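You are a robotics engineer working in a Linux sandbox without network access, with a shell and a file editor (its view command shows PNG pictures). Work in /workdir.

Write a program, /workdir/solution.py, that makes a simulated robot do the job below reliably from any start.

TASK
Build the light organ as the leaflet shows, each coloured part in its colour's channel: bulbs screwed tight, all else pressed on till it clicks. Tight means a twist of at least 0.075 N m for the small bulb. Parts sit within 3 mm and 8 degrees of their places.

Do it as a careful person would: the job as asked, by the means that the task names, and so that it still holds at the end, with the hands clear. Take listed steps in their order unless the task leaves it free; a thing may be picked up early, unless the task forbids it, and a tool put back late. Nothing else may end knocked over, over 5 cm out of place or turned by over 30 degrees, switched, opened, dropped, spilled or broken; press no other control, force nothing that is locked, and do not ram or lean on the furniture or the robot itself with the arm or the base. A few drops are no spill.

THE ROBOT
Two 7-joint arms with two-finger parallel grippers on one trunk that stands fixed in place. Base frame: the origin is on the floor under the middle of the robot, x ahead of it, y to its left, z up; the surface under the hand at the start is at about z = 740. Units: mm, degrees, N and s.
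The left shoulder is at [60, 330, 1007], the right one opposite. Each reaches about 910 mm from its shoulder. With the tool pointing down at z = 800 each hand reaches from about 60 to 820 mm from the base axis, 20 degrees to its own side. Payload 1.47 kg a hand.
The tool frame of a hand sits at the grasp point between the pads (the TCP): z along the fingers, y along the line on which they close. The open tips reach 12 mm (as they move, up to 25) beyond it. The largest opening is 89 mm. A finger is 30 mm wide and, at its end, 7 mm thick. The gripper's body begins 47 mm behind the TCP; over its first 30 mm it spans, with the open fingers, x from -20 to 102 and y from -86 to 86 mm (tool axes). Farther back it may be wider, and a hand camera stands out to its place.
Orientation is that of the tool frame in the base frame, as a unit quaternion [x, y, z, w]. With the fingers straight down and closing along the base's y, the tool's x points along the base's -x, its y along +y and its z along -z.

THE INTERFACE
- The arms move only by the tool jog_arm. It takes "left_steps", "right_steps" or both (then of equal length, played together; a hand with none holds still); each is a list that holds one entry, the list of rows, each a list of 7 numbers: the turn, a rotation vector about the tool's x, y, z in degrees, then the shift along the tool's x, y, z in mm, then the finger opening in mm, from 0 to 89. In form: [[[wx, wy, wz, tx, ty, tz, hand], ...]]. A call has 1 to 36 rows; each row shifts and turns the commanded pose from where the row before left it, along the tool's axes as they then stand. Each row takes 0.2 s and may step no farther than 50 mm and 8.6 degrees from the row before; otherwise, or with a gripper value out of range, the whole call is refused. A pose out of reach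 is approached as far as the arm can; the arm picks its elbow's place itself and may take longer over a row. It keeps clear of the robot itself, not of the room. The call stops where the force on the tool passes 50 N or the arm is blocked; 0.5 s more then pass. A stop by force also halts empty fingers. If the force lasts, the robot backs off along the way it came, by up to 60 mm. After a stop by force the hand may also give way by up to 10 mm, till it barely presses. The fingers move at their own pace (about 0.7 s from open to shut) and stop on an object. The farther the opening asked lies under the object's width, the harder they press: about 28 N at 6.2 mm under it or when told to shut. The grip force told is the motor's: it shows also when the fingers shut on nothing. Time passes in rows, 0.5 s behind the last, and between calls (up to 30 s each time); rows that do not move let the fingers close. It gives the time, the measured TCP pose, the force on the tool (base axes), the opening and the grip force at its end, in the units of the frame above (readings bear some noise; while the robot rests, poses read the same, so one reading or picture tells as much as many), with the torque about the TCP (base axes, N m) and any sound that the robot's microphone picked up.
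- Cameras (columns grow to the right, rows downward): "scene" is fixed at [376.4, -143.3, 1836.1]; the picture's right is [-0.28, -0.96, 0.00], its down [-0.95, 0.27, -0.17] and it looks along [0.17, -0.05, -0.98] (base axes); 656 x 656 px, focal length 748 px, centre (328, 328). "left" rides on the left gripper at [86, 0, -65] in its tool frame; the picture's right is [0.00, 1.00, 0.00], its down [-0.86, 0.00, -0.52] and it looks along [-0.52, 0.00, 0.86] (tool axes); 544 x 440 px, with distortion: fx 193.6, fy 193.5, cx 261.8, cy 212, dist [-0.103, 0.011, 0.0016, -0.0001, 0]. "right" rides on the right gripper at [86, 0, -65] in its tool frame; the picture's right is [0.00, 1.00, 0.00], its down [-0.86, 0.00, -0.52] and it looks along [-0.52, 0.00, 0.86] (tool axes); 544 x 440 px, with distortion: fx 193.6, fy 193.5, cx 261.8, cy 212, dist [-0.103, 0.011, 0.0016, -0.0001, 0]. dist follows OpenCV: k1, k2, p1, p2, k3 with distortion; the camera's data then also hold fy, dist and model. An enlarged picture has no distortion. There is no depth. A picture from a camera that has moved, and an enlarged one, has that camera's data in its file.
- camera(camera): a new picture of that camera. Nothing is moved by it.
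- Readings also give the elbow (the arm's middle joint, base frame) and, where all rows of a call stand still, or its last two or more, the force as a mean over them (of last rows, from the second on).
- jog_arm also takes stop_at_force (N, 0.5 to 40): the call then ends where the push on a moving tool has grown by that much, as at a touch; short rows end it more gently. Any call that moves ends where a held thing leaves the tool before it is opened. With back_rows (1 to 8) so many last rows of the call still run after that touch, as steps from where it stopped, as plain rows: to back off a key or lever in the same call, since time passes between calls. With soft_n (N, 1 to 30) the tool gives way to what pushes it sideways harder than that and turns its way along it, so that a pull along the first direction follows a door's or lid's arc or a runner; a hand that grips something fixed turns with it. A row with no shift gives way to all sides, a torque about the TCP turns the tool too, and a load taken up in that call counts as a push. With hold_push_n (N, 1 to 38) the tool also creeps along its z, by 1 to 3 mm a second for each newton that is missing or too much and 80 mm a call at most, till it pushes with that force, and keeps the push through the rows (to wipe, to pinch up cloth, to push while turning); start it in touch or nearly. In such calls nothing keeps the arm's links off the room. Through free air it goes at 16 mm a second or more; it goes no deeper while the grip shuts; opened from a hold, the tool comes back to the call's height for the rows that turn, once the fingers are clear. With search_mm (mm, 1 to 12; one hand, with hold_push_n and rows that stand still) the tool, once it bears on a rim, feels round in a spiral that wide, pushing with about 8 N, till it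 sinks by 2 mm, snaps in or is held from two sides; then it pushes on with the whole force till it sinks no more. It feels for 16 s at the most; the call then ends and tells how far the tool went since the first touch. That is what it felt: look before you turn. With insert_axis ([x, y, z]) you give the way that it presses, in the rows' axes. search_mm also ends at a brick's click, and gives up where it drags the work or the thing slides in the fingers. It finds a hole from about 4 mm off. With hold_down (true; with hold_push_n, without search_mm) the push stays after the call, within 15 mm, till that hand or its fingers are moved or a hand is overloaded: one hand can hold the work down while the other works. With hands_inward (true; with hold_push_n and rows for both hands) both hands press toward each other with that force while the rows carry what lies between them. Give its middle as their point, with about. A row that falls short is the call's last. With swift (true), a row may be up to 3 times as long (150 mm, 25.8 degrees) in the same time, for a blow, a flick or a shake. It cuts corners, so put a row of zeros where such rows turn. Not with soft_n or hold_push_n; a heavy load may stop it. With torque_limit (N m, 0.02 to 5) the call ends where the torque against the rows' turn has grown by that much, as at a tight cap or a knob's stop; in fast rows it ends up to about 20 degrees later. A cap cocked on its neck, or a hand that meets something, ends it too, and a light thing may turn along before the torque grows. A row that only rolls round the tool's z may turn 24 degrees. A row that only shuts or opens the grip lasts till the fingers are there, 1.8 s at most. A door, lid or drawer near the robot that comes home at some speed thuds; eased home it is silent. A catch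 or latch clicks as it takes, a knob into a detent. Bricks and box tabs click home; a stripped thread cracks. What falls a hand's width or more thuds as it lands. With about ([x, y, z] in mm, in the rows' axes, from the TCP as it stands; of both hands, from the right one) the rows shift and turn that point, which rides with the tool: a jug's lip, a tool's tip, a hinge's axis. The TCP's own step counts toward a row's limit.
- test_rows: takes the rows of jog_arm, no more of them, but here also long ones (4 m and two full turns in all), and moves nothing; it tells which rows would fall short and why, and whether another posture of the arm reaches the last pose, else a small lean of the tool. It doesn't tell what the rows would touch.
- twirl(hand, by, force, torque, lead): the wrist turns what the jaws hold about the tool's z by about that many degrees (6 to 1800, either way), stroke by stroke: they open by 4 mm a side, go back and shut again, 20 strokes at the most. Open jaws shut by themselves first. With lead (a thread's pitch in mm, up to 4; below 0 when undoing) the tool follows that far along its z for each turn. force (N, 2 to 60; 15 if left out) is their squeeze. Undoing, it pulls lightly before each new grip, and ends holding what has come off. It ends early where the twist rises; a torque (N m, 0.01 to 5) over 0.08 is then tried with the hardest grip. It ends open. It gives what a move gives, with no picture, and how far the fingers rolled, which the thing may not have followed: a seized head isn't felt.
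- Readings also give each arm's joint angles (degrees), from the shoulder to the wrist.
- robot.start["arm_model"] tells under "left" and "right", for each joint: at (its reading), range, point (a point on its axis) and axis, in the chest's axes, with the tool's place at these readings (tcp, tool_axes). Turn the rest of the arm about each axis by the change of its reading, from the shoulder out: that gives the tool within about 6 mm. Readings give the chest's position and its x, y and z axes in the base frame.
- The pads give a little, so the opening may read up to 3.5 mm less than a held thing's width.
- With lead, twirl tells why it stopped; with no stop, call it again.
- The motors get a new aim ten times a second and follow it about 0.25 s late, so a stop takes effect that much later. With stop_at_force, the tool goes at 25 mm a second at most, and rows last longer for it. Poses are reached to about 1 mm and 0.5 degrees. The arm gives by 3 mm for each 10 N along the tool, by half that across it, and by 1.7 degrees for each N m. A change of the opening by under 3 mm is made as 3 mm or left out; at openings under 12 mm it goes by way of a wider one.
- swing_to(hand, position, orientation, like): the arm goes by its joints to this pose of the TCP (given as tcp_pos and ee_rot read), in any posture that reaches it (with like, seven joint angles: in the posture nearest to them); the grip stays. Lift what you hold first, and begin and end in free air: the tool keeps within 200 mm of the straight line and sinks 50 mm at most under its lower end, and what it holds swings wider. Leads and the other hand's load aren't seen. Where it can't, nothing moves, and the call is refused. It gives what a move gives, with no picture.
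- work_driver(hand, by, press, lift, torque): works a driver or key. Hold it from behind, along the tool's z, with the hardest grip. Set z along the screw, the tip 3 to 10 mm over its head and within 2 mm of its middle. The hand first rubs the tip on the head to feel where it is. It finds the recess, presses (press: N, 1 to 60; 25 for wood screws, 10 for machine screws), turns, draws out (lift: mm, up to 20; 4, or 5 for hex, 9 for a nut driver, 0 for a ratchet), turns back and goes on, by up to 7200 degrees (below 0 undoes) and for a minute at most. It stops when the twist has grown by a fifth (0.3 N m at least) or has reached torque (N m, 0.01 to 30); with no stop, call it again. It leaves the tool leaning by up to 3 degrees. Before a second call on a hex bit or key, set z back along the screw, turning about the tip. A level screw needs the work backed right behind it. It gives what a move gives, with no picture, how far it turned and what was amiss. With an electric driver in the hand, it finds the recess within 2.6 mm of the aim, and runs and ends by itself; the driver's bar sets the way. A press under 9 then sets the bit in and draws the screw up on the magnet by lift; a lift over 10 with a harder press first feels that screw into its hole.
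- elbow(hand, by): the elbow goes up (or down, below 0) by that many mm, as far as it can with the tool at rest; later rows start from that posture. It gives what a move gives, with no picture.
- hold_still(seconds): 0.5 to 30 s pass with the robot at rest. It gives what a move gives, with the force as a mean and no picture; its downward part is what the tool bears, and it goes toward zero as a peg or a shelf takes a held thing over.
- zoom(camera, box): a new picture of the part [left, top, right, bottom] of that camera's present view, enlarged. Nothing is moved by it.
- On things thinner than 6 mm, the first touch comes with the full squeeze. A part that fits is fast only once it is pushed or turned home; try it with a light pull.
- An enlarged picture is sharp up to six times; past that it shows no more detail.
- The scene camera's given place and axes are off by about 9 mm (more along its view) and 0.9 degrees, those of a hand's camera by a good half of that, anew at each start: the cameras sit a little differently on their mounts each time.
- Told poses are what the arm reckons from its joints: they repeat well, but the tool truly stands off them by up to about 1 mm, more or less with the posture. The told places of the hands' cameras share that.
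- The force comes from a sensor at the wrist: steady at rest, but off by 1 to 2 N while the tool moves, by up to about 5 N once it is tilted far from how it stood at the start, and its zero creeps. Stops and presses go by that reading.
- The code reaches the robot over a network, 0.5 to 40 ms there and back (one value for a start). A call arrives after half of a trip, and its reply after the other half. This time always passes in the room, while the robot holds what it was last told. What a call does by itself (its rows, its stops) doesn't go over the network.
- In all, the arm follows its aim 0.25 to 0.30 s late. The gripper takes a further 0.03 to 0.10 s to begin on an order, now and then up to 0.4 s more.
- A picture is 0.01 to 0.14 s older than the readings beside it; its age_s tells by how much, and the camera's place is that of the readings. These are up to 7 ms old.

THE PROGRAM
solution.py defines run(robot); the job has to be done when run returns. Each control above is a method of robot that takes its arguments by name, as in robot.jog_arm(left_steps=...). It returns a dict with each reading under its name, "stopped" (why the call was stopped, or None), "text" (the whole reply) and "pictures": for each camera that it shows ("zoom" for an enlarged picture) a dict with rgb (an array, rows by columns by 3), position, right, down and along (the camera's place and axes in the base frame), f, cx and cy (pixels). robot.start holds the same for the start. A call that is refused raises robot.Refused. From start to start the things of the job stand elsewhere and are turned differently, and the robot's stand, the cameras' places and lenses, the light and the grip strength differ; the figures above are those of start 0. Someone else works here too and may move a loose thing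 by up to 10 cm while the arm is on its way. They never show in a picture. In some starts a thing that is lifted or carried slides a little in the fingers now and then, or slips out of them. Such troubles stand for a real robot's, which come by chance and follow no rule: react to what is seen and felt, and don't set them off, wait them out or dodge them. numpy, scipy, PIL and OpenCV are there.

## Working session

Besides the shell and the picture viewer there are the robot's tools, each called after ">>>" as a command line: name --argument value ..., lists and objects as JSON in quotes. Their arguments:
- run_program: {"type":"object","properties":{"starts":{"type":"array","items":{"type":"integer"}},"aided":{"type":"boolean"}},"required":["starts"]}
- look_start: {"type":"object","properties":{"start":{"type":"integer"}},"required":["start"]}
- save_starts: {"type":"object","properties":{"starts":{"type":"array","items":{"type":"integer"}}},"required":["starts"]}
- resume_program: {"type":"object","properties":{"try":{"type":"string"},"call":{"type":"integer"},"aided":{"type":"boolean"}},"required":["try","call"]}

Start 0 reads:
time: 0.0
left_tcp_pos: [461.3, 32.3, 1013.7]
left_ee_rot: [0.0, 1.0, 0.0, 0.0]
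left_wrist_force: [0.0, 0.0, 0.0]
left_ft_torque: [0.0, 0.0, 0.0]
left_finger_gap: 88.9
left_grip_force: 0.1
left_joint angles: [24.9, 4.4, 12.2, 104.1, -1.0, 71.6, -142.7]
left_elbow: [122.2, 289.0, 1295.0]
right_tcp_pos: [431.7, -411.8, 1062.6]
right_ee_rot: [-0.001, 1.0, 0.001, 0.0]
right_wrist_force: [0.0, 0.0, 0.0]
right_ft_torque: [0.0, 0.0, 0.0]
right_finger_gap: 88.9
right_grip_force: 0.0
right_joint angles: [-68.8, -29.2, 44.1, 119.7, 20.1, 82.6, 148.6]
right_elbow: [53.9, -214.2, 1281.0]
chest position: [-0.0, -0.1, 1007.1]
chest axes: [[1.0, 0.0004, 0.0], [-0.0004, 1.0, 0.0], [0.0, 0.0, 1.0]]
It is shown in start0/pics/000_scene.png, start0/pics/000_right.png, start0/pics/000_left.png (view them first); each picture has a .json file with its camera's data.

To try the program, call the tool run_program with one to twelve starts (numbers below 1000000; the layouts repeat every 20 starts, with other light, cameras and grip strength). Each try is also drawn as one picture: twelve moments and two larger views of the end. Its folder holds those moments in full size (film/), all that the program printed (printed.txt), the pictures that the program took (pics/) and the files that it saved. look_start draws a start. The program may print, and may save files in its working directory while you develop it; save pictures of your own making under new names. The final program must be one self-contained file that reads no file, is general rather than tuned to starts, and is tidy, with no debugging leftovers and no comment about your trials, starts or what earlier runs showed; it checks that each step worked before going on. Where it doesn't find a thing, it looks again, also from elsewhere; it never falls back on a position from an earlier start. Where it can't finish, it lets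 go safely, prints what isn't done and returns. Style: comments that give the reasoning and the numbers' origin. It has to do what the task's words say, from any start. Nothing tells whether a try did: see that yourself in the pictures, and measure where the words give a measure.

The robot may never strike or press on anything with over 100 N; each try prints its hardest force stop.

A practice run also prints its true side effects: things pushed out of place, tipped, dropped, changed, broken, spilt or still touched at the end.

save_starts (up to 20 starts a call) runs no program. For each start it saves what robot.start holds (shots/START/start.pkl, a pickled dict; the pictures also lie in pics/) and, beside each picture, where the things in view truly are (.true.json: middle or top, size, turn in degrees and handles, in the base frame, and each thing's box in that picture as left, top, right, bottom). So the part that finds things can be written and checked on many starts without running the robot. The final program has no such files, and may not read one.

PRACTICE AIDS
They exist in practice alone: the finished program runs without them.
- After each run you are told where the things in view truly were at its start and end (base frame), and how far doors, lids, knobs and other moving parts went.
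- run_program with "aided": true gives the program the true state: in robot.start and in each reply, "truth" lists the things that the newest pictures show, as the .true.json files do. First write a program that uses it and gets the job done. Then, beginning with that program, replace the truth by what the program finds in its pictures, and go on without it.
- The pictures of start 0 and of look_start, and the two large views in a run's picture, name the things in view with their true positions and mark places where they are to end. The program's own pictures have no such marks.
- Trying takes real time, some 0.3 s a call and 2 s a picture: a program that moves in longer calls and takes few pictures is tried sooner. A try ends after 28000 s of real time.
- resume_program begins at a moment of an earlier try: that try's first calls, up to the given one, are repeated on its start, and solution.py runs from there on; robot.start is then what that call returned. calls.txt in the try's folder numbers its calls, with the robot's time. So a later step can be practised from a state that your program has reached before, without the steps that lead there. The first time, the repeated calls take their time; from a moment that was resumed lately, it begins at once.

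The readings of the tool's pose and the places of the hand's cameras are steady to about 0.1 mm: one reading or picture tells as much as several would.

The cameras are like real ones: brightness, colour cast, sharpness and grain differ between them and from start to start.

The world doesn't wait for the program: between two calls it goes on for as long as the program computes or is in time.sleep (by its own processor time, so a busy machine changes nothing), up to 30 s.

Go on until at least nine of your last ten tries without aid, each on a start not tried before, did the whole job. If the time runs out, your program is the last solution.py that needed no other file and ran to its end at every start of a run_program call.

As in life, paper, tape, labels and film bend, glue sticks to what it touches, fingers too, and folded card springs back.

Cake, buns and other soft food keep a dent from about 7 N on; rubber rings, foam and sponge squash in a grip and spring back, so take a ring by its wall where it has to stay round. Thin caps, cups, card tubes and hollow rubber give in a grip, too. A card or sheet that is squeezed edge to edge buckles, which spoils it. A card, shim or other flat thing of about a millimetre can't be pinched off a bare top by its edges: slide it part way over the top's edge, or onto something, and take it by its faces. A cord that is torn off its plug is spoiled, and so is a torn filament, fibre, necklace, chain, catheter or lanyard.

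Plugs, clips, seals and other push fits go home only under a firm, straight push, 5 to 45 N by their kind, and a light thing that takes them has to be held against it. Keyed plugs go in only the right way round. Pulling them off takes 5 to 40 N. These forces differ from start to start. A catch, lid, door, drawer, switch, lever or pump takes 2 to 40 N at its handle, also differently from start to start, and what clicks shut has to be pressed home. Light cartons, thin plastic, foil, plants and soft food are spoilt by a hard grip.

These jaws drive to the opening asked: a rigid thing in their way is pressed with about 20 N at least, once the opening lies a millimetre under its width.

```bash
cd /workdir; ls -laR . | head -50; cat start0/pics/*.json; nproc; free -g; python3 -c "import cv2, scipy, numpy; print(cv2.__version__, scipy.__version__, numpy.__version__)"
```

```text
.:
total 16
drwxr-xr-x  4 agent agent 4096 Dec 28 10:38 .
drwxr-xr-x 22 root  root  4096 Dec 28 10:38 ..
drwxr-xr-x  2 agent agent 4096 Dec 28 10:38 pics
drwxr-xr-x  3 agent agent 4096 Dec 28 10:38 start0

./pics:
total 8
drwxr-xr-x 2 agent agent 4096 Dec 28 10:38 .
drwxr-xr-x 4 agent agent 4096 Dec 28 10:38 ..

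./start0:
total 12
drwxr-xr-x 3 agent agent 4096 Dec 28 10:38 .
drwxr-xr-x 4 agent agent 4096 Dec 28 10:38 ..
drwxr-xr-x 2 agent agent 4096 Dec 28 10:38 pics

./start0/pics:
total 1392
drwxr-xr-x 2 agent agent   4096 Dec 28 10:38 .
drwxr-xr-x 3 agent agent   4096 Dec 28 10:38 ..
-rw-r--r-- 1 agent agent    270 Jan  1  1970 000_left.json
-rw-r--r-- 1 agent agent 391216 Jan  1  1970 000_left.png
-rw-r--r-- 1 agent agent    271 Jan  1  1970 000_right.json
-rw-r--r-- 1 agent agent 389214 Jan  1  1970 000_right.png
-rw-r--r-- 1 agent agent    198 Jan  1  1970 000_scene.json
-rw-r--r-- 1 agent agent 617111 Jan  1  1970 000_scene.png
{"position": [375.0, 32.8, 1078.7], "right": [-0.0007, 1.0, -0.0001], "down": [0.8557, 0.0006, 0.5175], "along": [0.5175, 0.0003, -0.8557], "f": 193.6, "cx": 261.8, "cy": 212.0, "fy": 193.5, "dist": [-0.103, 0.011, 0.0016, -0.0001, 0], "model": "radial", "age_s": 0.039}{"position": [344.3, -412.6, 1127.4], "right": [-0.0014, 1.0, 0.0017], "down": [0.8556, 0.0003, 0.5176], "along": [0.5176, 0.0022, -0.8556], "f": 193.6, "cx": 261.8, "cy": 212.0, "fy": 193.5, "dist": [-0.103, 0.011, 0.0016, -0.0001, 0], "model": "radial", "age_s": 0.039}{"position": [376.4, -143.3, 1836.1], "right": [-0.2786, -0.9604, 0.0], "down": [-0.9459, 0.2744, -0.1729], "along": [0.1661, -0.0482, -0.9849], "f": 747.9, "cx": 328.0, "cy": 328.0, "age_s": 0.053}2
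               total        used        free      shared  buff/cache   available
Mem:               3           0           3           0           0           3
Swap:              0           0           0
4.12.0 1.16.1 2.3.5
```

View /workdir/start0/pics/000_scene.png

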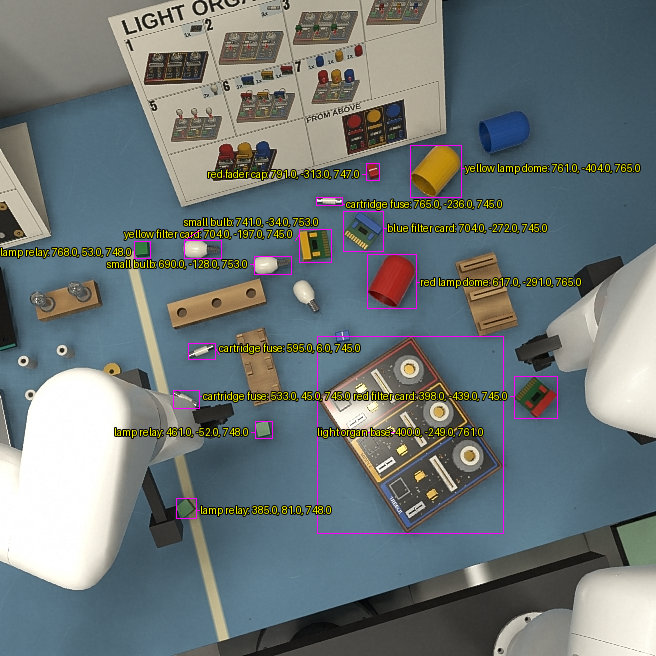

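View /workdir/start0/pics/000_left.png

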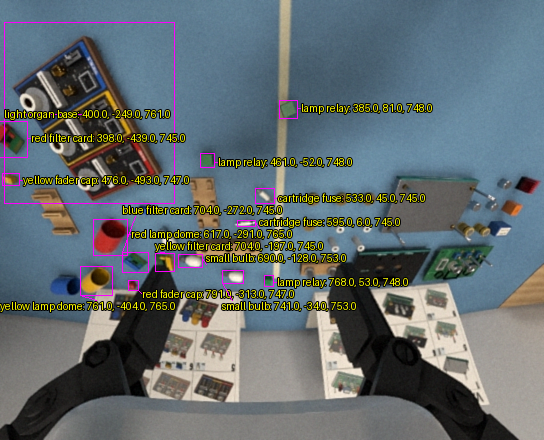

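View /workdir/start0/pics/000_right.png

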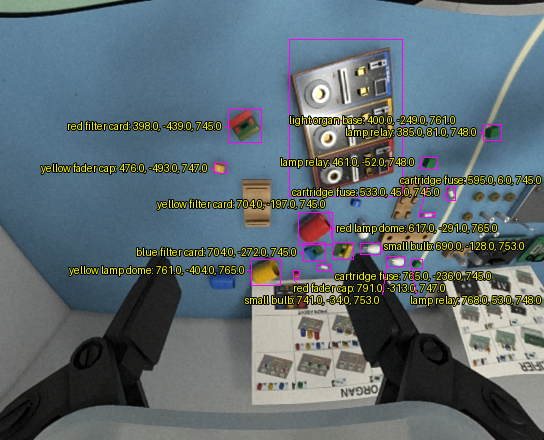

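>>> save_starts --starts '[0,1,2,3,4,5,6,7,8,9,10,11,12,13,14,15,16,17,18,19]'

```text
shots/0: start.pkl, pics/000_scene.true.json, pics/000_right.true.json, pics/000_left.true.json
shots/1: start.pkl, pics/000_scene.true.json, pics/000_right.true.json, pics/000_left.true.json
shots/2: start.pkl, pics/000_scene.true.json, pics/000_right.true.json, pics/000_left.true.json
shots/3: start.pkl, pics/000_scene.true.json, pics/000_right.true.json, pics/000_left.true.json
shots/4: start.pkl, pics/000_scene.true.json, pics/000_right.true.json, pics/000_left.true.json
shots/5: start.pkl, pics/000_scene.true.json, pics/000_right.true.json, pics/000_left.true.json
shots/6: start.pkl, pics/000_scene.true.json, pics/000_right.true.json, pics/000_left.true.json
shots/7: start.pkl, pics/000_scene.true.json, pics/000_right.true.json, pics/000_left.true.json
shots/8: start.pkl, pics/000_scene.true.json, pics/000_right.true.json, pics/000_left.true.json
shots/9: start.pkl, pics/000_scene.true.json, pics/000_right.true.json, pics/000_left.true.json
shots/10: start.pkl, pics/000_scene.true.json, pics/000_right.true.json, pics/000_left.true.json
shots/11: start.pkl, pics/000_scene.true.json, pics/000_right.true.json, pics/000_left.true.json
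shots/12: start.pkl, pics/000_scene.true.json, pics/000_right.true.json, pics/000_left.true.json
shots/13: start.pkl, pics/000_scene.true.json, pics/000_right.true.json, pics/000_left.true.json
shots/14: start.pkl, pics/000_scene.true.json, pics/000_right.true.json, pics/000_left.true.json
shots/15: start.pkl, pics/000_scene.true.json, pics/000_right.true.json, pics/000_left.true.json
shots/16: start.pkl, pics/000_scene.true.json, pics/000_right.true.json, pics/000_left.true.json
shots/17: start.pkl, pics/000_scene.true.json, pics/000_right.true.json, pics/000_left.true.json
shots/18: start.pkl, pics/000_scene.true.json, pics/000_right.true.json, pics/000_left.true.json
shots/19: start.pkl, pics/000_scene.true.json, pics/000_right.true.json, pics/000_left.true.json
```

```bash
cd /workdir; ls -la shots/0 shots/0/pics; cat shots/0/pics/000_scene.true.json; echo; python3 -c "
import pickle
d=pickle.load(open('shots/0/start.pkl','rb'))
for k,v in d.items():
    if k=='pictures':
        for c,p in v.items(): print(c,{kk:(vv if kk!='rgb' else vv.shape) for kk,vv in p.items()})
    else: print(k,repr(v))
"
```

```text
shots/0:
total 2684
drwxr-xr-x  3 agent agent    4096 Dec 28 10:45 .
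drwxr-xr-x 22 agent agent    4096 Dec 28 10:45 ..
drwxr-xr-x  2 agent agent    4096 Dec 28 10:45 pics
-rw-r--r--  1 agent agent 2732037 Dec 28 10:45 start.pkl

shots/0/pics:
total 1404
drwxr-xr-x 2 agent agent   4096 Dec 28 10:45 .
drwxr-xr-x 3 agent agent   4096 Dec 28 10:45 ..
-rw-r--r-- 1 agent agent    270 Jan  1  1970 000_left.json
-rw-r--r-- 1 agent agent 389828 Jan  1  1970 000_left.png
-rw-r--r-- 1 agent agent   2764 Jan  1  1970 000_left.true.json
-rw-r--r-- 1 agent agent    271 Jan  1  1970 000_right.json
-rw-r--r-- 1 agent agent 385261 Jan  1  1970 000_right.png
-rw-r--r-- 1 agent agent   2802 Jan  1  1970 000_right.true.json
-rw-r--r-- 1 agent agent    198 Jan  1  1970 000_scene.json
-rw-r--r-- 1 agent agent 622148 Jan  1  1970 000_scene.png
-rw-r--r-- 1 agent agent   2774 Jan  1  1970 000_scene.true.json
{"time_s": 0.0, "things": [{"name": "light organ base", "centre": [400.0, -249.0, 761.0], "size": [224.0, 164.0, 42.0], "yaw": -162.0, "tilt": 0, "foot_top_z": [740.0, 782.0], "box": [317, 336, 503, 533]}, {"name": "red filter card", "centre": [398.0, -439.0, 745.0], "size": [44.0, 12.0, 42.0], "yaw": -60.0, "tilt": 84, "foot_top_z": [737.0, 753.0], "box": [514, 376, 557, 418]}, {"name": "cartridge fuse", "centre": [765.0, -236.0, 745.0], "size": [38.0, 10.0, 10.0], "yaw": 71.0, "tilt": 0, "foot_top_z": [740.0, 750.0], "box": [316, 197, 342, 205]}, {"name": "lamp relay", "centre": [461.0, -52.0, 748.0], "size": [19.0, 16.0, 20.0], "yaw": 87.0, "tilt": 90, "foot_top_z": [740.0, 755.0], "box": [255, 421, 272, 438]}, {"name": "red fader cap", "centre": [791.0, -313.0, 747.0], "size": [14.0, 20.0, 15.0], "yaw": -89.0, "tilt": 0, "foot_top_z": [740.0, 755.0], "box": [366, 163, 379, 180]}, {"name": "small bulb", "centre": [690.0, -128.0, 753.0], "size": [26.0, 26.0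, 54.0], "yaw": -99.0, "tilt": 90, "foot_top_z": [740.0, 766.0], "box": [254, 256, 291, 274]}, {"name": "red lamp dome", "centre": [617.0, -291.0, 765.0], "size": [50.0, 50.0, 67.0], "yaw": -44.0, "tilt": 90, "foot_top_z": [740.0, 790.0], "box": [367, 254, 416, 308]}, {"name": "yellow filter card", "centre": [704.0, -197.0, 745.0], "size": [44.0, 12.0, 42.0], "yaw": 173.0, "tilt": 84, "foot_top_z": [737.0, 753.0], "box": [299, 229, 331, 262]}, {"name": "cartridge fuse", "centre": [533.0, 45.0, 745.0], "size": [38.0, 10.0, 10.0], "yaw": -134.0, "tilt": 0, "foot_top_z": [740.0, 750.0], "box": [173, 390, 199, 408]}, {"name": "lamp relay", "centre": [768.0, 53.0, 748.0], "size": [19.0, 16.0, 20.0], "yaw": 80.0, "tilt": 90, "foot_top_z": [740.0, 755.0], "box": [134, 241, 150, 258]}, {"name": "yellow fader cap", "centre": [476.0, -493.0, 747.0], "size": [14.0, 20.0, 15.0], "yaw": 161.0, "tilt": 0, "foot_top_z": [740.0, 755.0]}, {"name": "small bulb", "centre": [741.0, -34.0, 753.0], "size": [26.0, 26.0, 54.0], "yaw": -108.0, "tilt": 90, "foot_top_z": [740.0, 766.0], "box": [184, 240, 221, 258]}, {"name": "yellow lamp dome", "centre": [761.0, -404.0, 765.0], "size": [50.0, 50.0, 67.0], "yaw": -56.0, "tilt": 90, "foot_top_z": [740.0, 790.0], "box": [410, 145, 461, 197]}, {"name": "blue filter card", "centre": [704.0, -272.0, 745.0], "size": [44.0, 12.0, 42.0], "yaw": 36.0, "tilt": 84, "foot_top_z": [737.0, 753.0], "box": [343, 211, 383, 251]}, {"name": "cartridge fuse", "centre": [595.0, 6.0, 745.0], "size": [38.0, 10.0, 10.0], "yaw": -84.0, "tilt": 0, "foot_top_z": [740.0, 750.0], "box": [188, 343, 215, 359]}, {"name": "lamp relay", "centre": [385.0, 81.0, 748.0], "size": [19.0, 16.0, 20.0], "yaw": -157.0, "tilt": 90, "foot_top_z": [740.0, 755.0], "box": [176, 498, 196, 518]}]}
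stopped None
text 'time: 0.0\nleft_tcp_pos: [461.3, 32.3, 1013.7]\nleft_ee_rot: [0.0, 1.0, 0.0, 0.0]\nleft_wrist_force: [0.0, 0.0, 0.0]\nleft_ft_torque: [0.0, 0.0, 0.0]\nleft_finger_gap: 88.9\nleft_grip_force: 0.1\nleft_joint angles: [24.9, 4.4, 12.2, 104.1, -1.0, 71.6, -142.7]\nleft_elbow: [122.2, 289.0, 1295.0]\nright_tcp_pos: [431.7, -411.8, 1062.6]\nright_ee_rot: [-0.001, 1.0, 0.001, 0.0]\nright_wrist_force: [0.0, 0.0, 0.0]\nright_ft_torque: [0.0, 0.0, 0.0]\nright_finger_gap: 88.9\nright_grip_force: 0.0\nright_joint angles: [-68.8, -29.2, 44.1, 119.7, 20.1, 82.6, 148.6]\nright_elbow: [53.9, -214.2, 1281.0]\nchest position: [-0.0, -0.1, 1007.1]\nchest axes: [[1.0, 0.0004, 0.0], [-0.0004, 1.0, 0.0], [0.0, 0.0, 1.0]]'
time 0.0
left_tcp_pos [461.3, 32.3, 1013.7]
left_ee_rot [0.0, 1.0, 0.0, 0.0]
left_wrist_force [0.0, 0.0, 0.0]
left_ft_torque [0.0, 0.0, 0.0]
left_finger_gap 88.9
left_grip_force 0.1
left_joint angles [24.9, 4.4, 12.2, 104.1, -1.0, 71.6, -142.7]
left_elbow [122.2, 289.0, 1295.0]
right_tcp_pos [431.7, -411.8, 1062.6]
right_ee_rot [-0.001, 1.0, 0.001, 0.0]
right_wrist_force [0.0, 0.0, 0.0]
right_ft_torque [0.0, 0.0, 0.0]
right_finger_gap 88.9
right_grip_force 0.0
right_joint angles [-68.8, -29.2, 44.1, 119.7, 20.1, 82.6, 148.6]
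right_elbow [53.9, -214.2, 1281.0]
chest position [-0.0, -0.1, 1007.1]
chest axes [[1.0, 0.0004, 0.0], [-0.0004, 1.0, 0.0], [0.0, 0.0, 1.0]]
scene {'position': array([ 376.4, -143.3, 1836.1]), 'right': array([-0.2786, -0.9604,  0.    ]), 'down': array([-0.9459,  0.2744, -0.1729]), 'along': array([ 0.1661, -0.0482, -0.9849]), 'f': 747.9, 'cx': 328.0, 'cy': 328.0, 'age_s': 0.053, 'rgb': (656, 656, 3)}
right {'position': array([ 344.3, -412.6, 1127.4]), 'right': array([-0.0014,  1.    ,  0.0017]), 'down': array([8.556e-01, 3.000e-04, 5.176e-01]), 'along': array([ 0.5176,  0.0022, -0.8556]), 'f': 193.6, 'cx': 261.8, 'cy': 212.0, 'fy': 193.5, 'dist': array([-1.03e-01,  1.10e-02,  1.60e-03, -1.00e-04,  0.00e+00]), 'model': 'radial', 'age_s': 0.039, 'rgb': (440, 544, 3)}
left {'position': array([ 375. ,   32.8, 1078.7]), 'right': array([-7.e-04,  1.e+00, -1.e-04]), 'down': array([8.557e-01, 6.000e-04, 5.175e-01]), 'along': array([ 5.175e-01,  3.000e-04, -8.557e-01]), 'f': 193.6, 'cx': 261.8, 'cy': 212.0, 'fy': 193.5, 'dist': array([-1.03e-01,  1.10e-02,  1.60e-03, -1.00e-04,  0.00e+00]), 'model': 'radial', 'age_s': 0.039, 'rgb': (440, 544, 3)}
arm_model {'left': {'at': [24.86, 4.4, 12.17, 104.1, -0.97, 71.59, -142.72], 'range': [[-175.0, 175.0], [-116.0, 118.0], [-175.0, 175.0], [-3.0, 181.0], [-175.0, 175.0], [-95.0, 178.0], [-175.0, 175.0]], 'point': [[60.0, 330.0, 0.0], [60.0, 330.0, 0.0], [80.4, 320.6, 292.1], [122.2, 289.0, 288.2], [400.9, 78.3, 253.7], [400.9, 78.3, 253.7], [461.4, 32.2, 156.7]], 'axis': [[0.0, 0.0, -1.0], [0.4204, 0.9074, 0.0], [-0.0695, 0.0322, -0.9971], [0.6016, 0.7987, -0.0162], [-0.7549, 0.575, 0.3155], [0.6059, 0.7955, -0.0001], [-0.0002, 0.0003, 1.0]], 'slides': [False, False, False, False, False, False, False], 'tcp': [461.5, 32.2, 6.9], 'tool_axes':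 [[-1.0, 0.0003, -0.0002], [0.0003, 1.0, -0.0003], [0.0002, -0.0003, -1.0]]}, 'right': {'at': [-68.83, -29.2, 44.08, 119.72, 20.09, 82.64, 148.64], 'range': [[-175.0, 175.0], [-116.0, 118.0], [-175.0, 175.0], [-3.0, 181.0], [-175.0, 175.0], [-95.0, 178.0], [-175.0, 175.0]], 'point': [[60.0, -330.0, 0.0], [60.0, -330.0, 0.0], [8.4, -196.7, 255.8], [54.3, -214.2, 274.2], [366.3, -372.9, 302.4], [366.3, -372.9, 302.4], [431.3, -412.2, 205.4]], 'axis': [[0.0, 0.0, 1.0], [0.9325, 0.3611, 0.0], [-0.1762, 0.455, 0.8729], [0.4506, 0.8257, -0.3394], [0.8474, -0.5152, -0.1283], [0.5197, 0.8544, 0.0013], [0.0005, 0.0012, -1.0]], 'slides': [False, False, False, False, False, False, False], 'tcp': [431.4, -412.1, 55.6], 'tool_axes': [[-1.0, -0.0008, -0.0005], [-0.0008, 1.0, 0.0012], [0.0005, 0.0012, -1.0]]}}
```

View /workdir/shots/0/pics/000_scene.png

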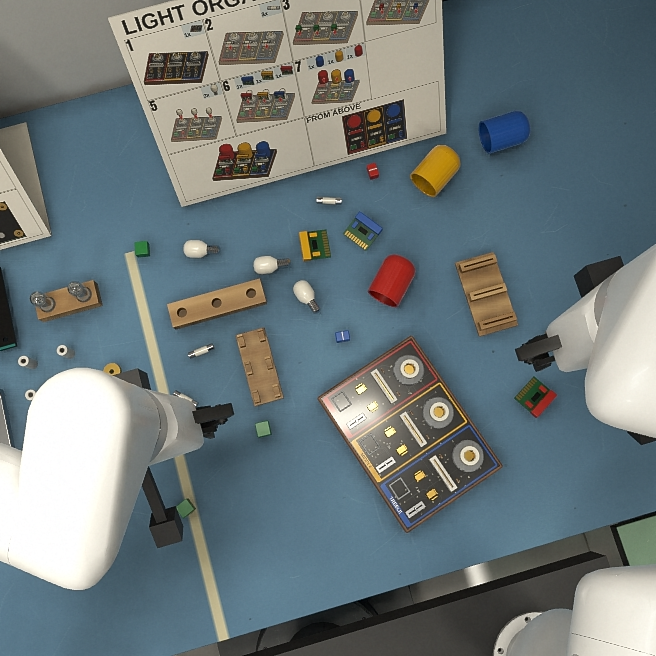

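```bash
cd /workdir; mkdir -p tmp; python3 -c "
from PIL import Image
for k in range(5):
    im=Image.new('RGB',(1312,1312))
    for i in range(4):
        im.paste(Image.open(f'shots/{k*4+i}/pics/000_scene.png'),((i%2)*656,(i//2)*656))
    im.save(f'tmp/m{k}.png')
"
cat > solution.py <<'E'
def run(robot):
    for box in ([100,0,280,180],[260,0,440,180],[180,80,360,260],[290,60,450,220],[310,330,520,540],[310,330,420,440],[390,340,500,450],[370,430,480,540],[160,230,300,370],[200,310,310,420],[440,240,550,350],[290,190,400,300],[400,90,540,230]):
        r=robot.zoom(camera='scene',box=box)
        p=r['pictures']['zoom']
        print({k:(v if k!='rgb' else v.shape) for k,v in p.items()})
    print(r['text'])
    print([m for m in dir(robot) if not m.startswith('_')])
E
```

```text
(no output)
```

>>> run_program --starts '[0]'

```text
start 0: the program ran to its end; ended at 1 s after 13 calls; force stops 0; side effects: none; picture: runs/002_start0/film.png
truly, at the start (base frame, mm): light organ base middle [400.0, -249.0, 761.0], turned -162.0 degrees; red filter card middle [398.0, -439.0, 745.0], turned -60.0 degrees; cartridge fuse middle [765.0, -236.0, 745.0], turned 71.0 degrees; lamp relay middle [461.0, -52.0, 748.0], turned 87.0 degrees; red fader cap middle [791.0, -313.0, 747.0], turned -89.0 degrees; small bulb middle [690.0, -128.0, 753.0], turned -99.0 degrees; red lamp dome middle [617.0, -291.0, 765.0], turned -44.0 degrees; yellow filter card middle [704.0, -197.0, 745.0], turned 173.0 degrees; cartridge fuse middle [533.0, 45.0, 745.0], turned -134.0 degrees; lamp relay middle [768.0, 53.0, 748.0], turned 80.0 degrees; yellow fader cap middle [476.0, -493.0, 747.0], turned 161.0 degrees; small bulb middle [741.0, -34.0, 753.0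], turned -108.0 degrees; yellow lamp dome middle [761.0, -404.0, 765.0], turned -56.0 degrees; blue filter card middle [704.0, -272.0, 745.0], turned 36.0 degrees; cartridge fuse middle [595.0, 6.0, 745.0], turned -84.0 degrees; lamp relay middle [385.0, 81.0, 748.0], turned -157.0 degrees
truly, at the end (base frame, mm): light organ base middle [400.0, -249.0, 761.0], turned -162.0 degrees; red filter card middle [398.0, -439.0, 745.0], turned -60.0 degrees; cartridge fuse middle [765.0, -236.0, 745.0], turned 71.0 degrees; lamp relay middle [461.0, -52.0, 748.0], turned 87.0 degrees; red fader cap middle [791.0, -313.0, 747.0], turned -89.0 degrees; small bulb middle [690.0, -128.0, 753.0], turned -99.0 degrees; red lamp dome middle [617.0, -291.0, 765.0], turned -44.0 degrees; yellow filter card middle [704.0, -197.0, 745.0], turned 173.0 degrees; cartridge fuse middle [533.0, 45.0, 745.0], turned -134.0 degrees; lamp relay middle [768.0, 53.0, 748.0], turned 80.0 degrees; yellow fader cap middle [476.0, -493.0, 747.0], turned 161.0 degrees; small bulb middle [741.0, -34.0, 753.0], turned -108.0 degrees; yellow lamp dome middle [761.0, -404.0, 765.0], turned -56.0 degrees; blue filter card middle [704.0, -272.0, 745.0], turned 36.0 degrees; cartridge fuse middle [595.0, 6.0, 745.0], turned -84.0 degrees; lamp relay middle [385.0, 81.0, 748.0], turned -157.0 degrees
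g': array([ 0.1661, -0.0482, -0.9849]), 'f': 3066.2, 'cx': 155.8, 'cy': 1098.8, 'age_s': 0.033, 'rgb': (656, 656, 3)}
{'position': array([ 376.4, -143.3, 1836.1]), 'right': array([-0.2786, -0.9604,  0.    ]), 'down': array([-0.9459,  0.2744, -0.1729]), 'along': array([ 0.1661, -0.0482, -0.9849]), 'f': 2336.2, 'cx': 56.2, 'cy': -6.2, 'age_s': 0.05, 'rgb': (656, 656, 3)}
{'position': array([ 376.4, -143.3, 1836.1]), 'right': array([-0.2786, -0.9604,  0.    ]), 'down': array([-0.9459,  0.2744, -0.1729]), 'along': array([ 0.1661, -0.0482, -0.9849]), 'f': 4460.0, 'cx': 107.3, 'cy': -11.9, 'age_s': 0.057, 'rgb': (656, 656, 3)}
{'position': array([ 376.4, -143.3, 1836.1]), 'right': array([-0.2786, -0.9604,  0.    ]), 'down': array([-0.9459,  0.2744, -0.1729]), 'along': array([ 0.1661, -0.0482, -0.9849]), 'f': 4460.0, 'cx': -369.7, 'cy': -71.6, 'age_s': 0.04, 'rgb': (656, 656, 3)}
{'position': array([ 376.4, -143.3, 1836.1]), 'right': array([-0.2786, -0.9604,  0.    ]), 'down': array([-0.9459,  0.2744, -0.1729]), 'along': array([ 0.1661, -0.0482, -0.9849]), 'f': 4460.0, 'cx': -250.5, 'cy': -608.3, 'age_s': 0.047, 'rgb': (656, 656, 3)}
{'position': array([ 376.4, -143.3, 1836.1]), 'right': array([-0.2786, -0.9604,  0.    ]), 'down': array([-0.9459,  0.2744, -0.1729]), 'along': array([ 0.1661, -0.0482, -0.9849]), 'f': 3504.3, 'cx': 787.2, 'cy': 459.2, 'age_s': 0.054, 'rgb': (656, 656, 3)}
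{'position': array([ 376.4, -143.3, 1836.1]), 'right': array([-0.2786, -0.9604,  0.    ]), 'down': array([-0.9459,  0.2744, -0.1729]), 'along': array([ 0.1661, -0.0482, -0.9849]), 'f': 4460.0, 'cx': 763.3, 'cy': 107.3, 'age_s': 0.037, 'rgb': (656, 656, 3)}
{'position': array([ 376.4, -143.3, 1836.1]), 'right': array([-0.2786, -0.9604,  0.    ]), 'down': array([-0.9459,  0.2744, -0.1729]), 'along': array([ 0.1661, -0.0482, -0.9849]), 'f': 4460.0, 'cx': -667.9, 'cy': 524.8, 'age_s': 0.054, 'rgb': (656, 656, 3)}
{'position': array([ 376.4, -143.3, 1836.1]), 'right': array([-0.2786, -0.9604,  0.    ]), 'down': array([-0.9459,  0.2744, -0.1729]), 'along': array([ 0.1661, -0.0482, -0.9849]), 'f': 4460.0, 'cx': 226.6, 'cy': 823.0, 'age_s': 0.037, 'rgb': (656, 656, 3)}
{'position': array([ 376.4, -143.3, 1836.1]), 'right': array([-0.2786, -0.9604,  0.    ]), 'down': array([-0.9459,  0.2744, -0.1729]), 'along': array([ 0.1661, -0.0482, -0.9849]), 'f': 3504.3, 'cx': -337.4, 'cy': 1115.2, 'age_s': 0.054, 'rgb': (656, 656, 3)}
4.69 times; it has an f, cx and cy of its own
['Refused', 'start']
```

View /workdir/tmp/m0.png

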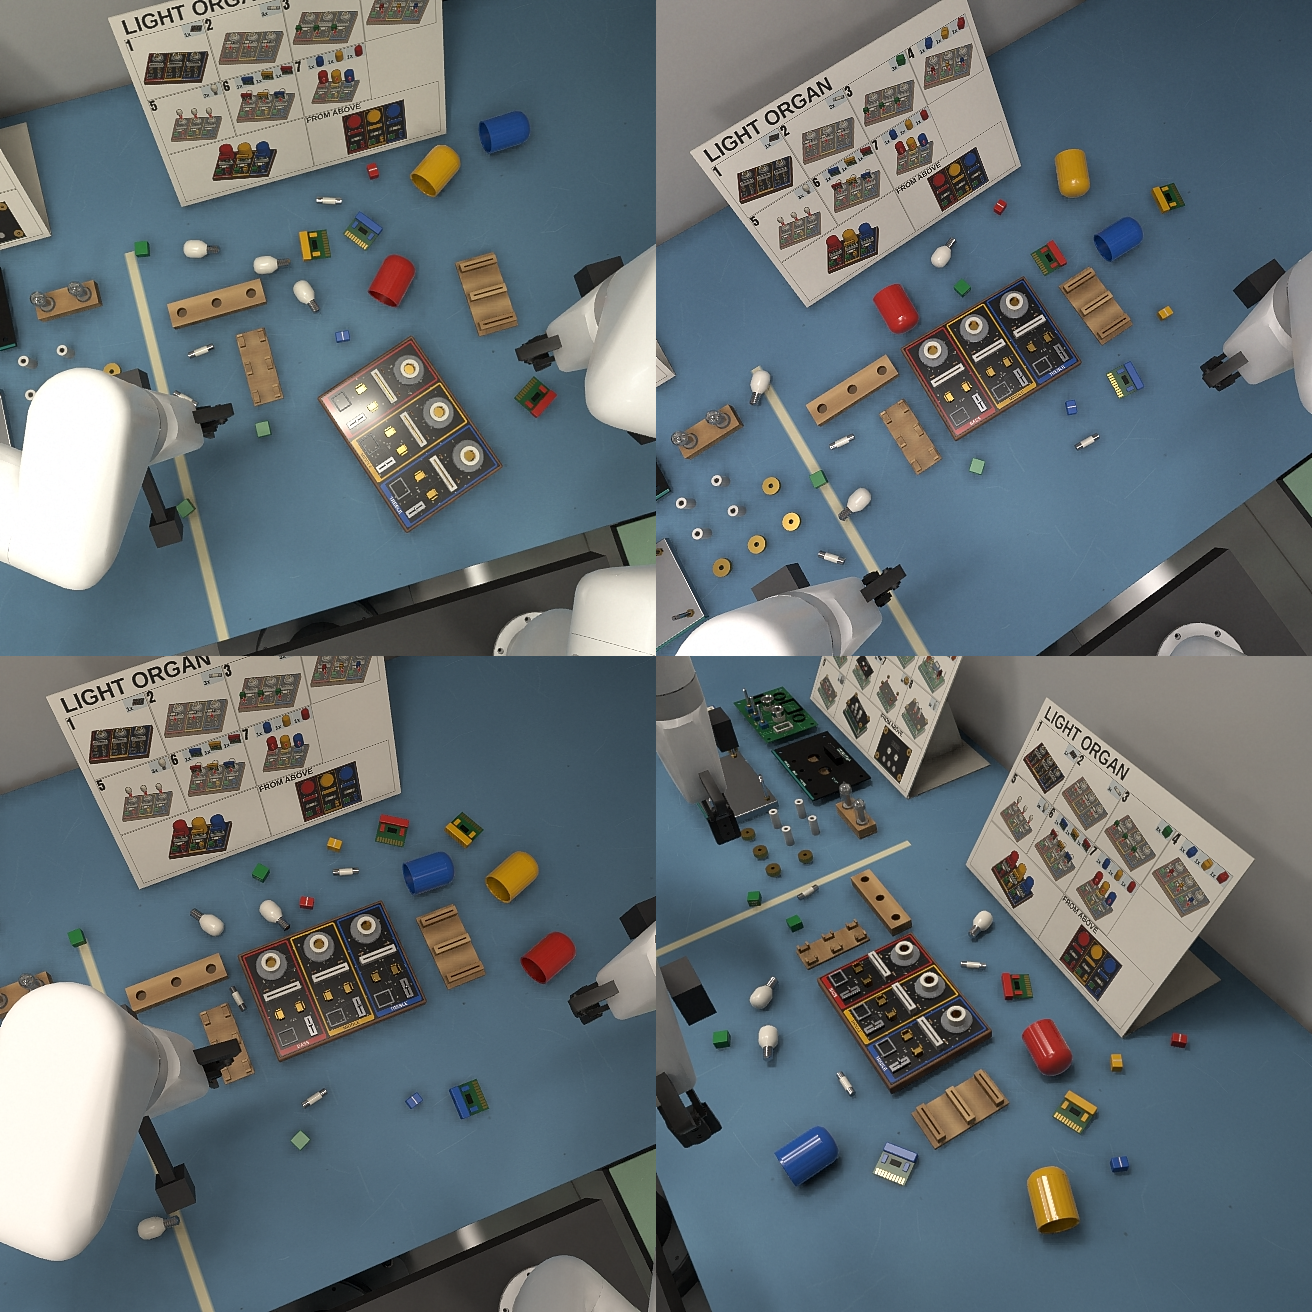

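View /workdir/tmp/m1.png

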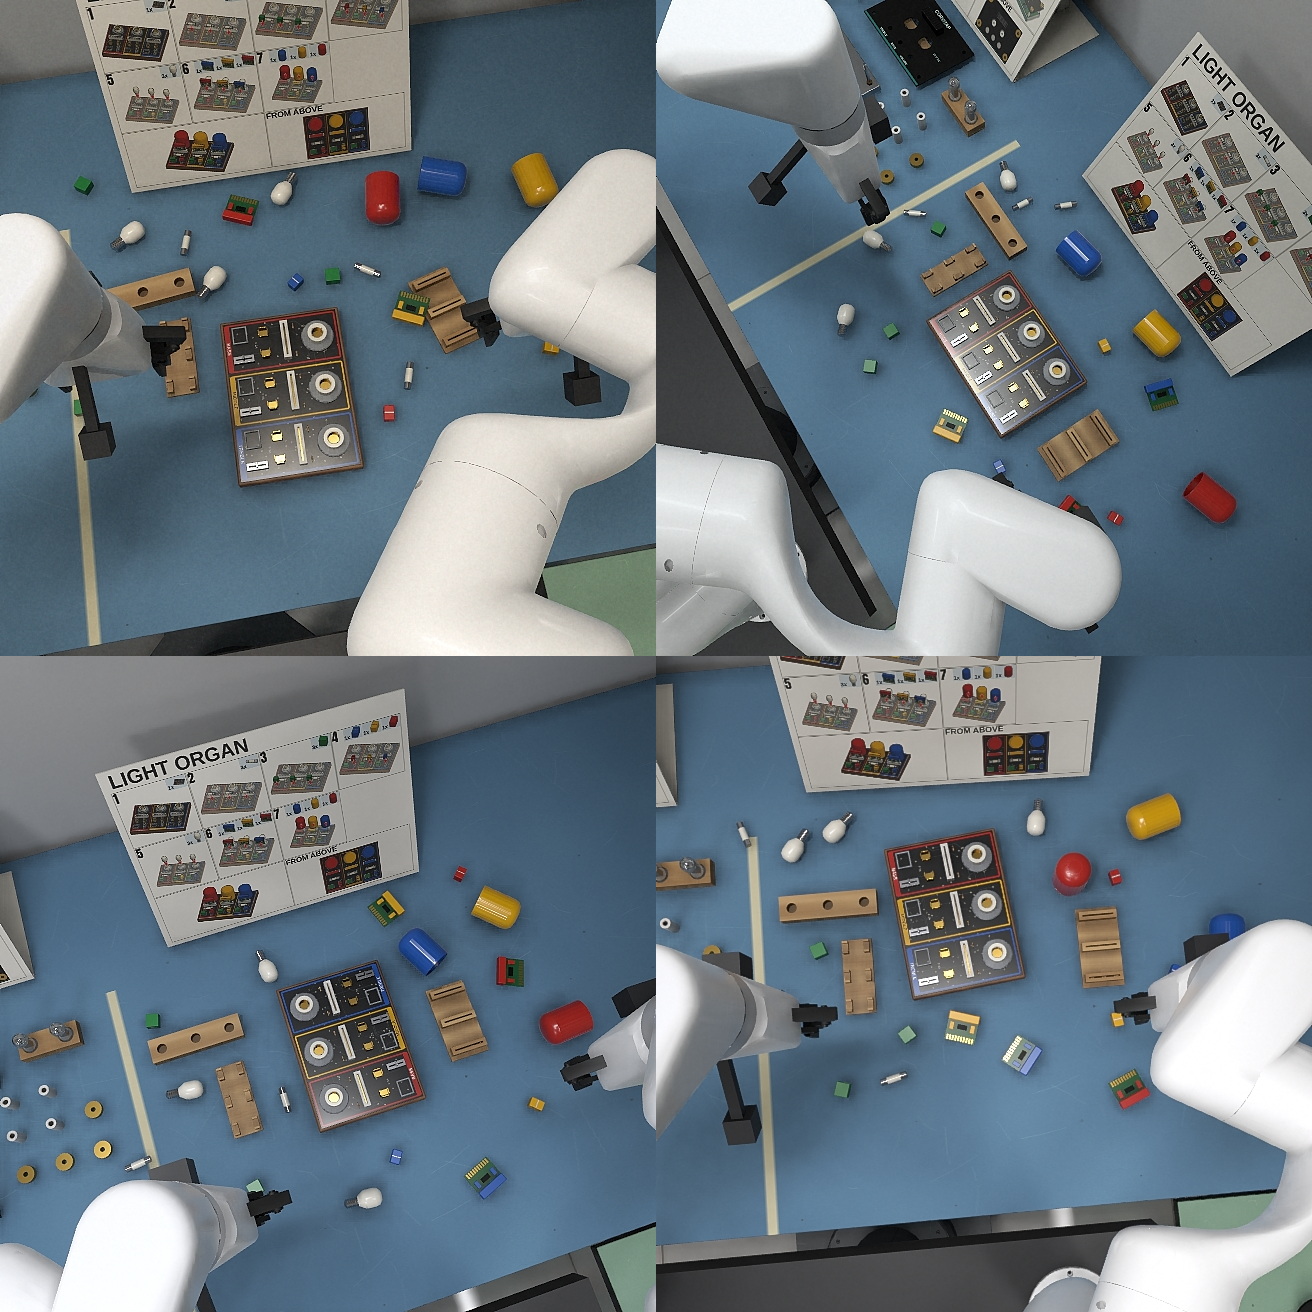

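```bash
cd /workdir; ls -R runs/002_start0 | head -60; cat runs/002_start0/calls.txt | head -5; python3 -c "
from PIL import Image
import glob
f=sorted(glob.glob('runs/002_start0/pics/*zoom*.png'))
print(f)
def mont(fs,o):
    im=Image.new('RGB',(1312,1312))
    for i,x in enumerate(fs): im.paste(Image.open(x),((i%2)*656,(i//2)*656))
    im.save(o)
mont(f[:4],'tmp/a.png');mont(f[4:8],'tmp/b.png');mont(f[8:12],'tmp/c.png')
"
```

```text
runs/002_start0:
calls.txt
film
film.png
pics
printed.txt
solution.py

runs/002_start0/film:
00_0s.png
01_0s.png
02_0s.png
03_0s.png
04_0s.png
05_0s.png
06_1s.png
07_1s.png
08_1s.png
09_1s.png
10_1s.png
11_1s.png

runs/002_start0/pics:
000_left.json
000_left.png
000_right.json
000_right.png
000_scene.json
000_scene.png
001_zoom.json
001_zoom.png
002_zoom.json
002_zoom.png
003_zoom.json
003_zoom.png
004_zoom.json
004_zoom.png
005_zoom.json
005_zoom.png
006_zoom.json
006_zoom.png
007_zoom.json
007_zoom.png
008_zoom.json
008_zoom.png
009_zoom.json
009_zoom.png
010_zoom.json
010_zoom.png
011_zoom.json
011_zoom.png
012_zoom.json
012_zoom.png
013_zoom.json
013_zoom.png
1 0.1 s zoom
2 0.1 s zoom
3 0.1 s zoom
4 0.2 s zoom
5 0.2 s zoom
['runs/002_start0/pics/001_zoom.png', 'runs/002_start0/pics/002_zoom.png', 'runs/002_start0/pics/003_zoom.png', 'runs/002_start0/pics/004_zoom.png', 'runs/002_start0/pics/005_zoom.png', 'runs/002_start0/pics/006_zoom.png', 'runs/002_start0/pics/007_zoom.png', 'runs/002_start0/pics/008_zoom.png', 'runs/002_start0/pics/009_zoom.png', 'runs/002_start0/pics/010_zoom.png', 'runs/002_start0/pics/011_zoom.png', 'runs/002_start0/pics/012_zoom.png', 'runs/002_start0/pics/013_zoom.png']
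```

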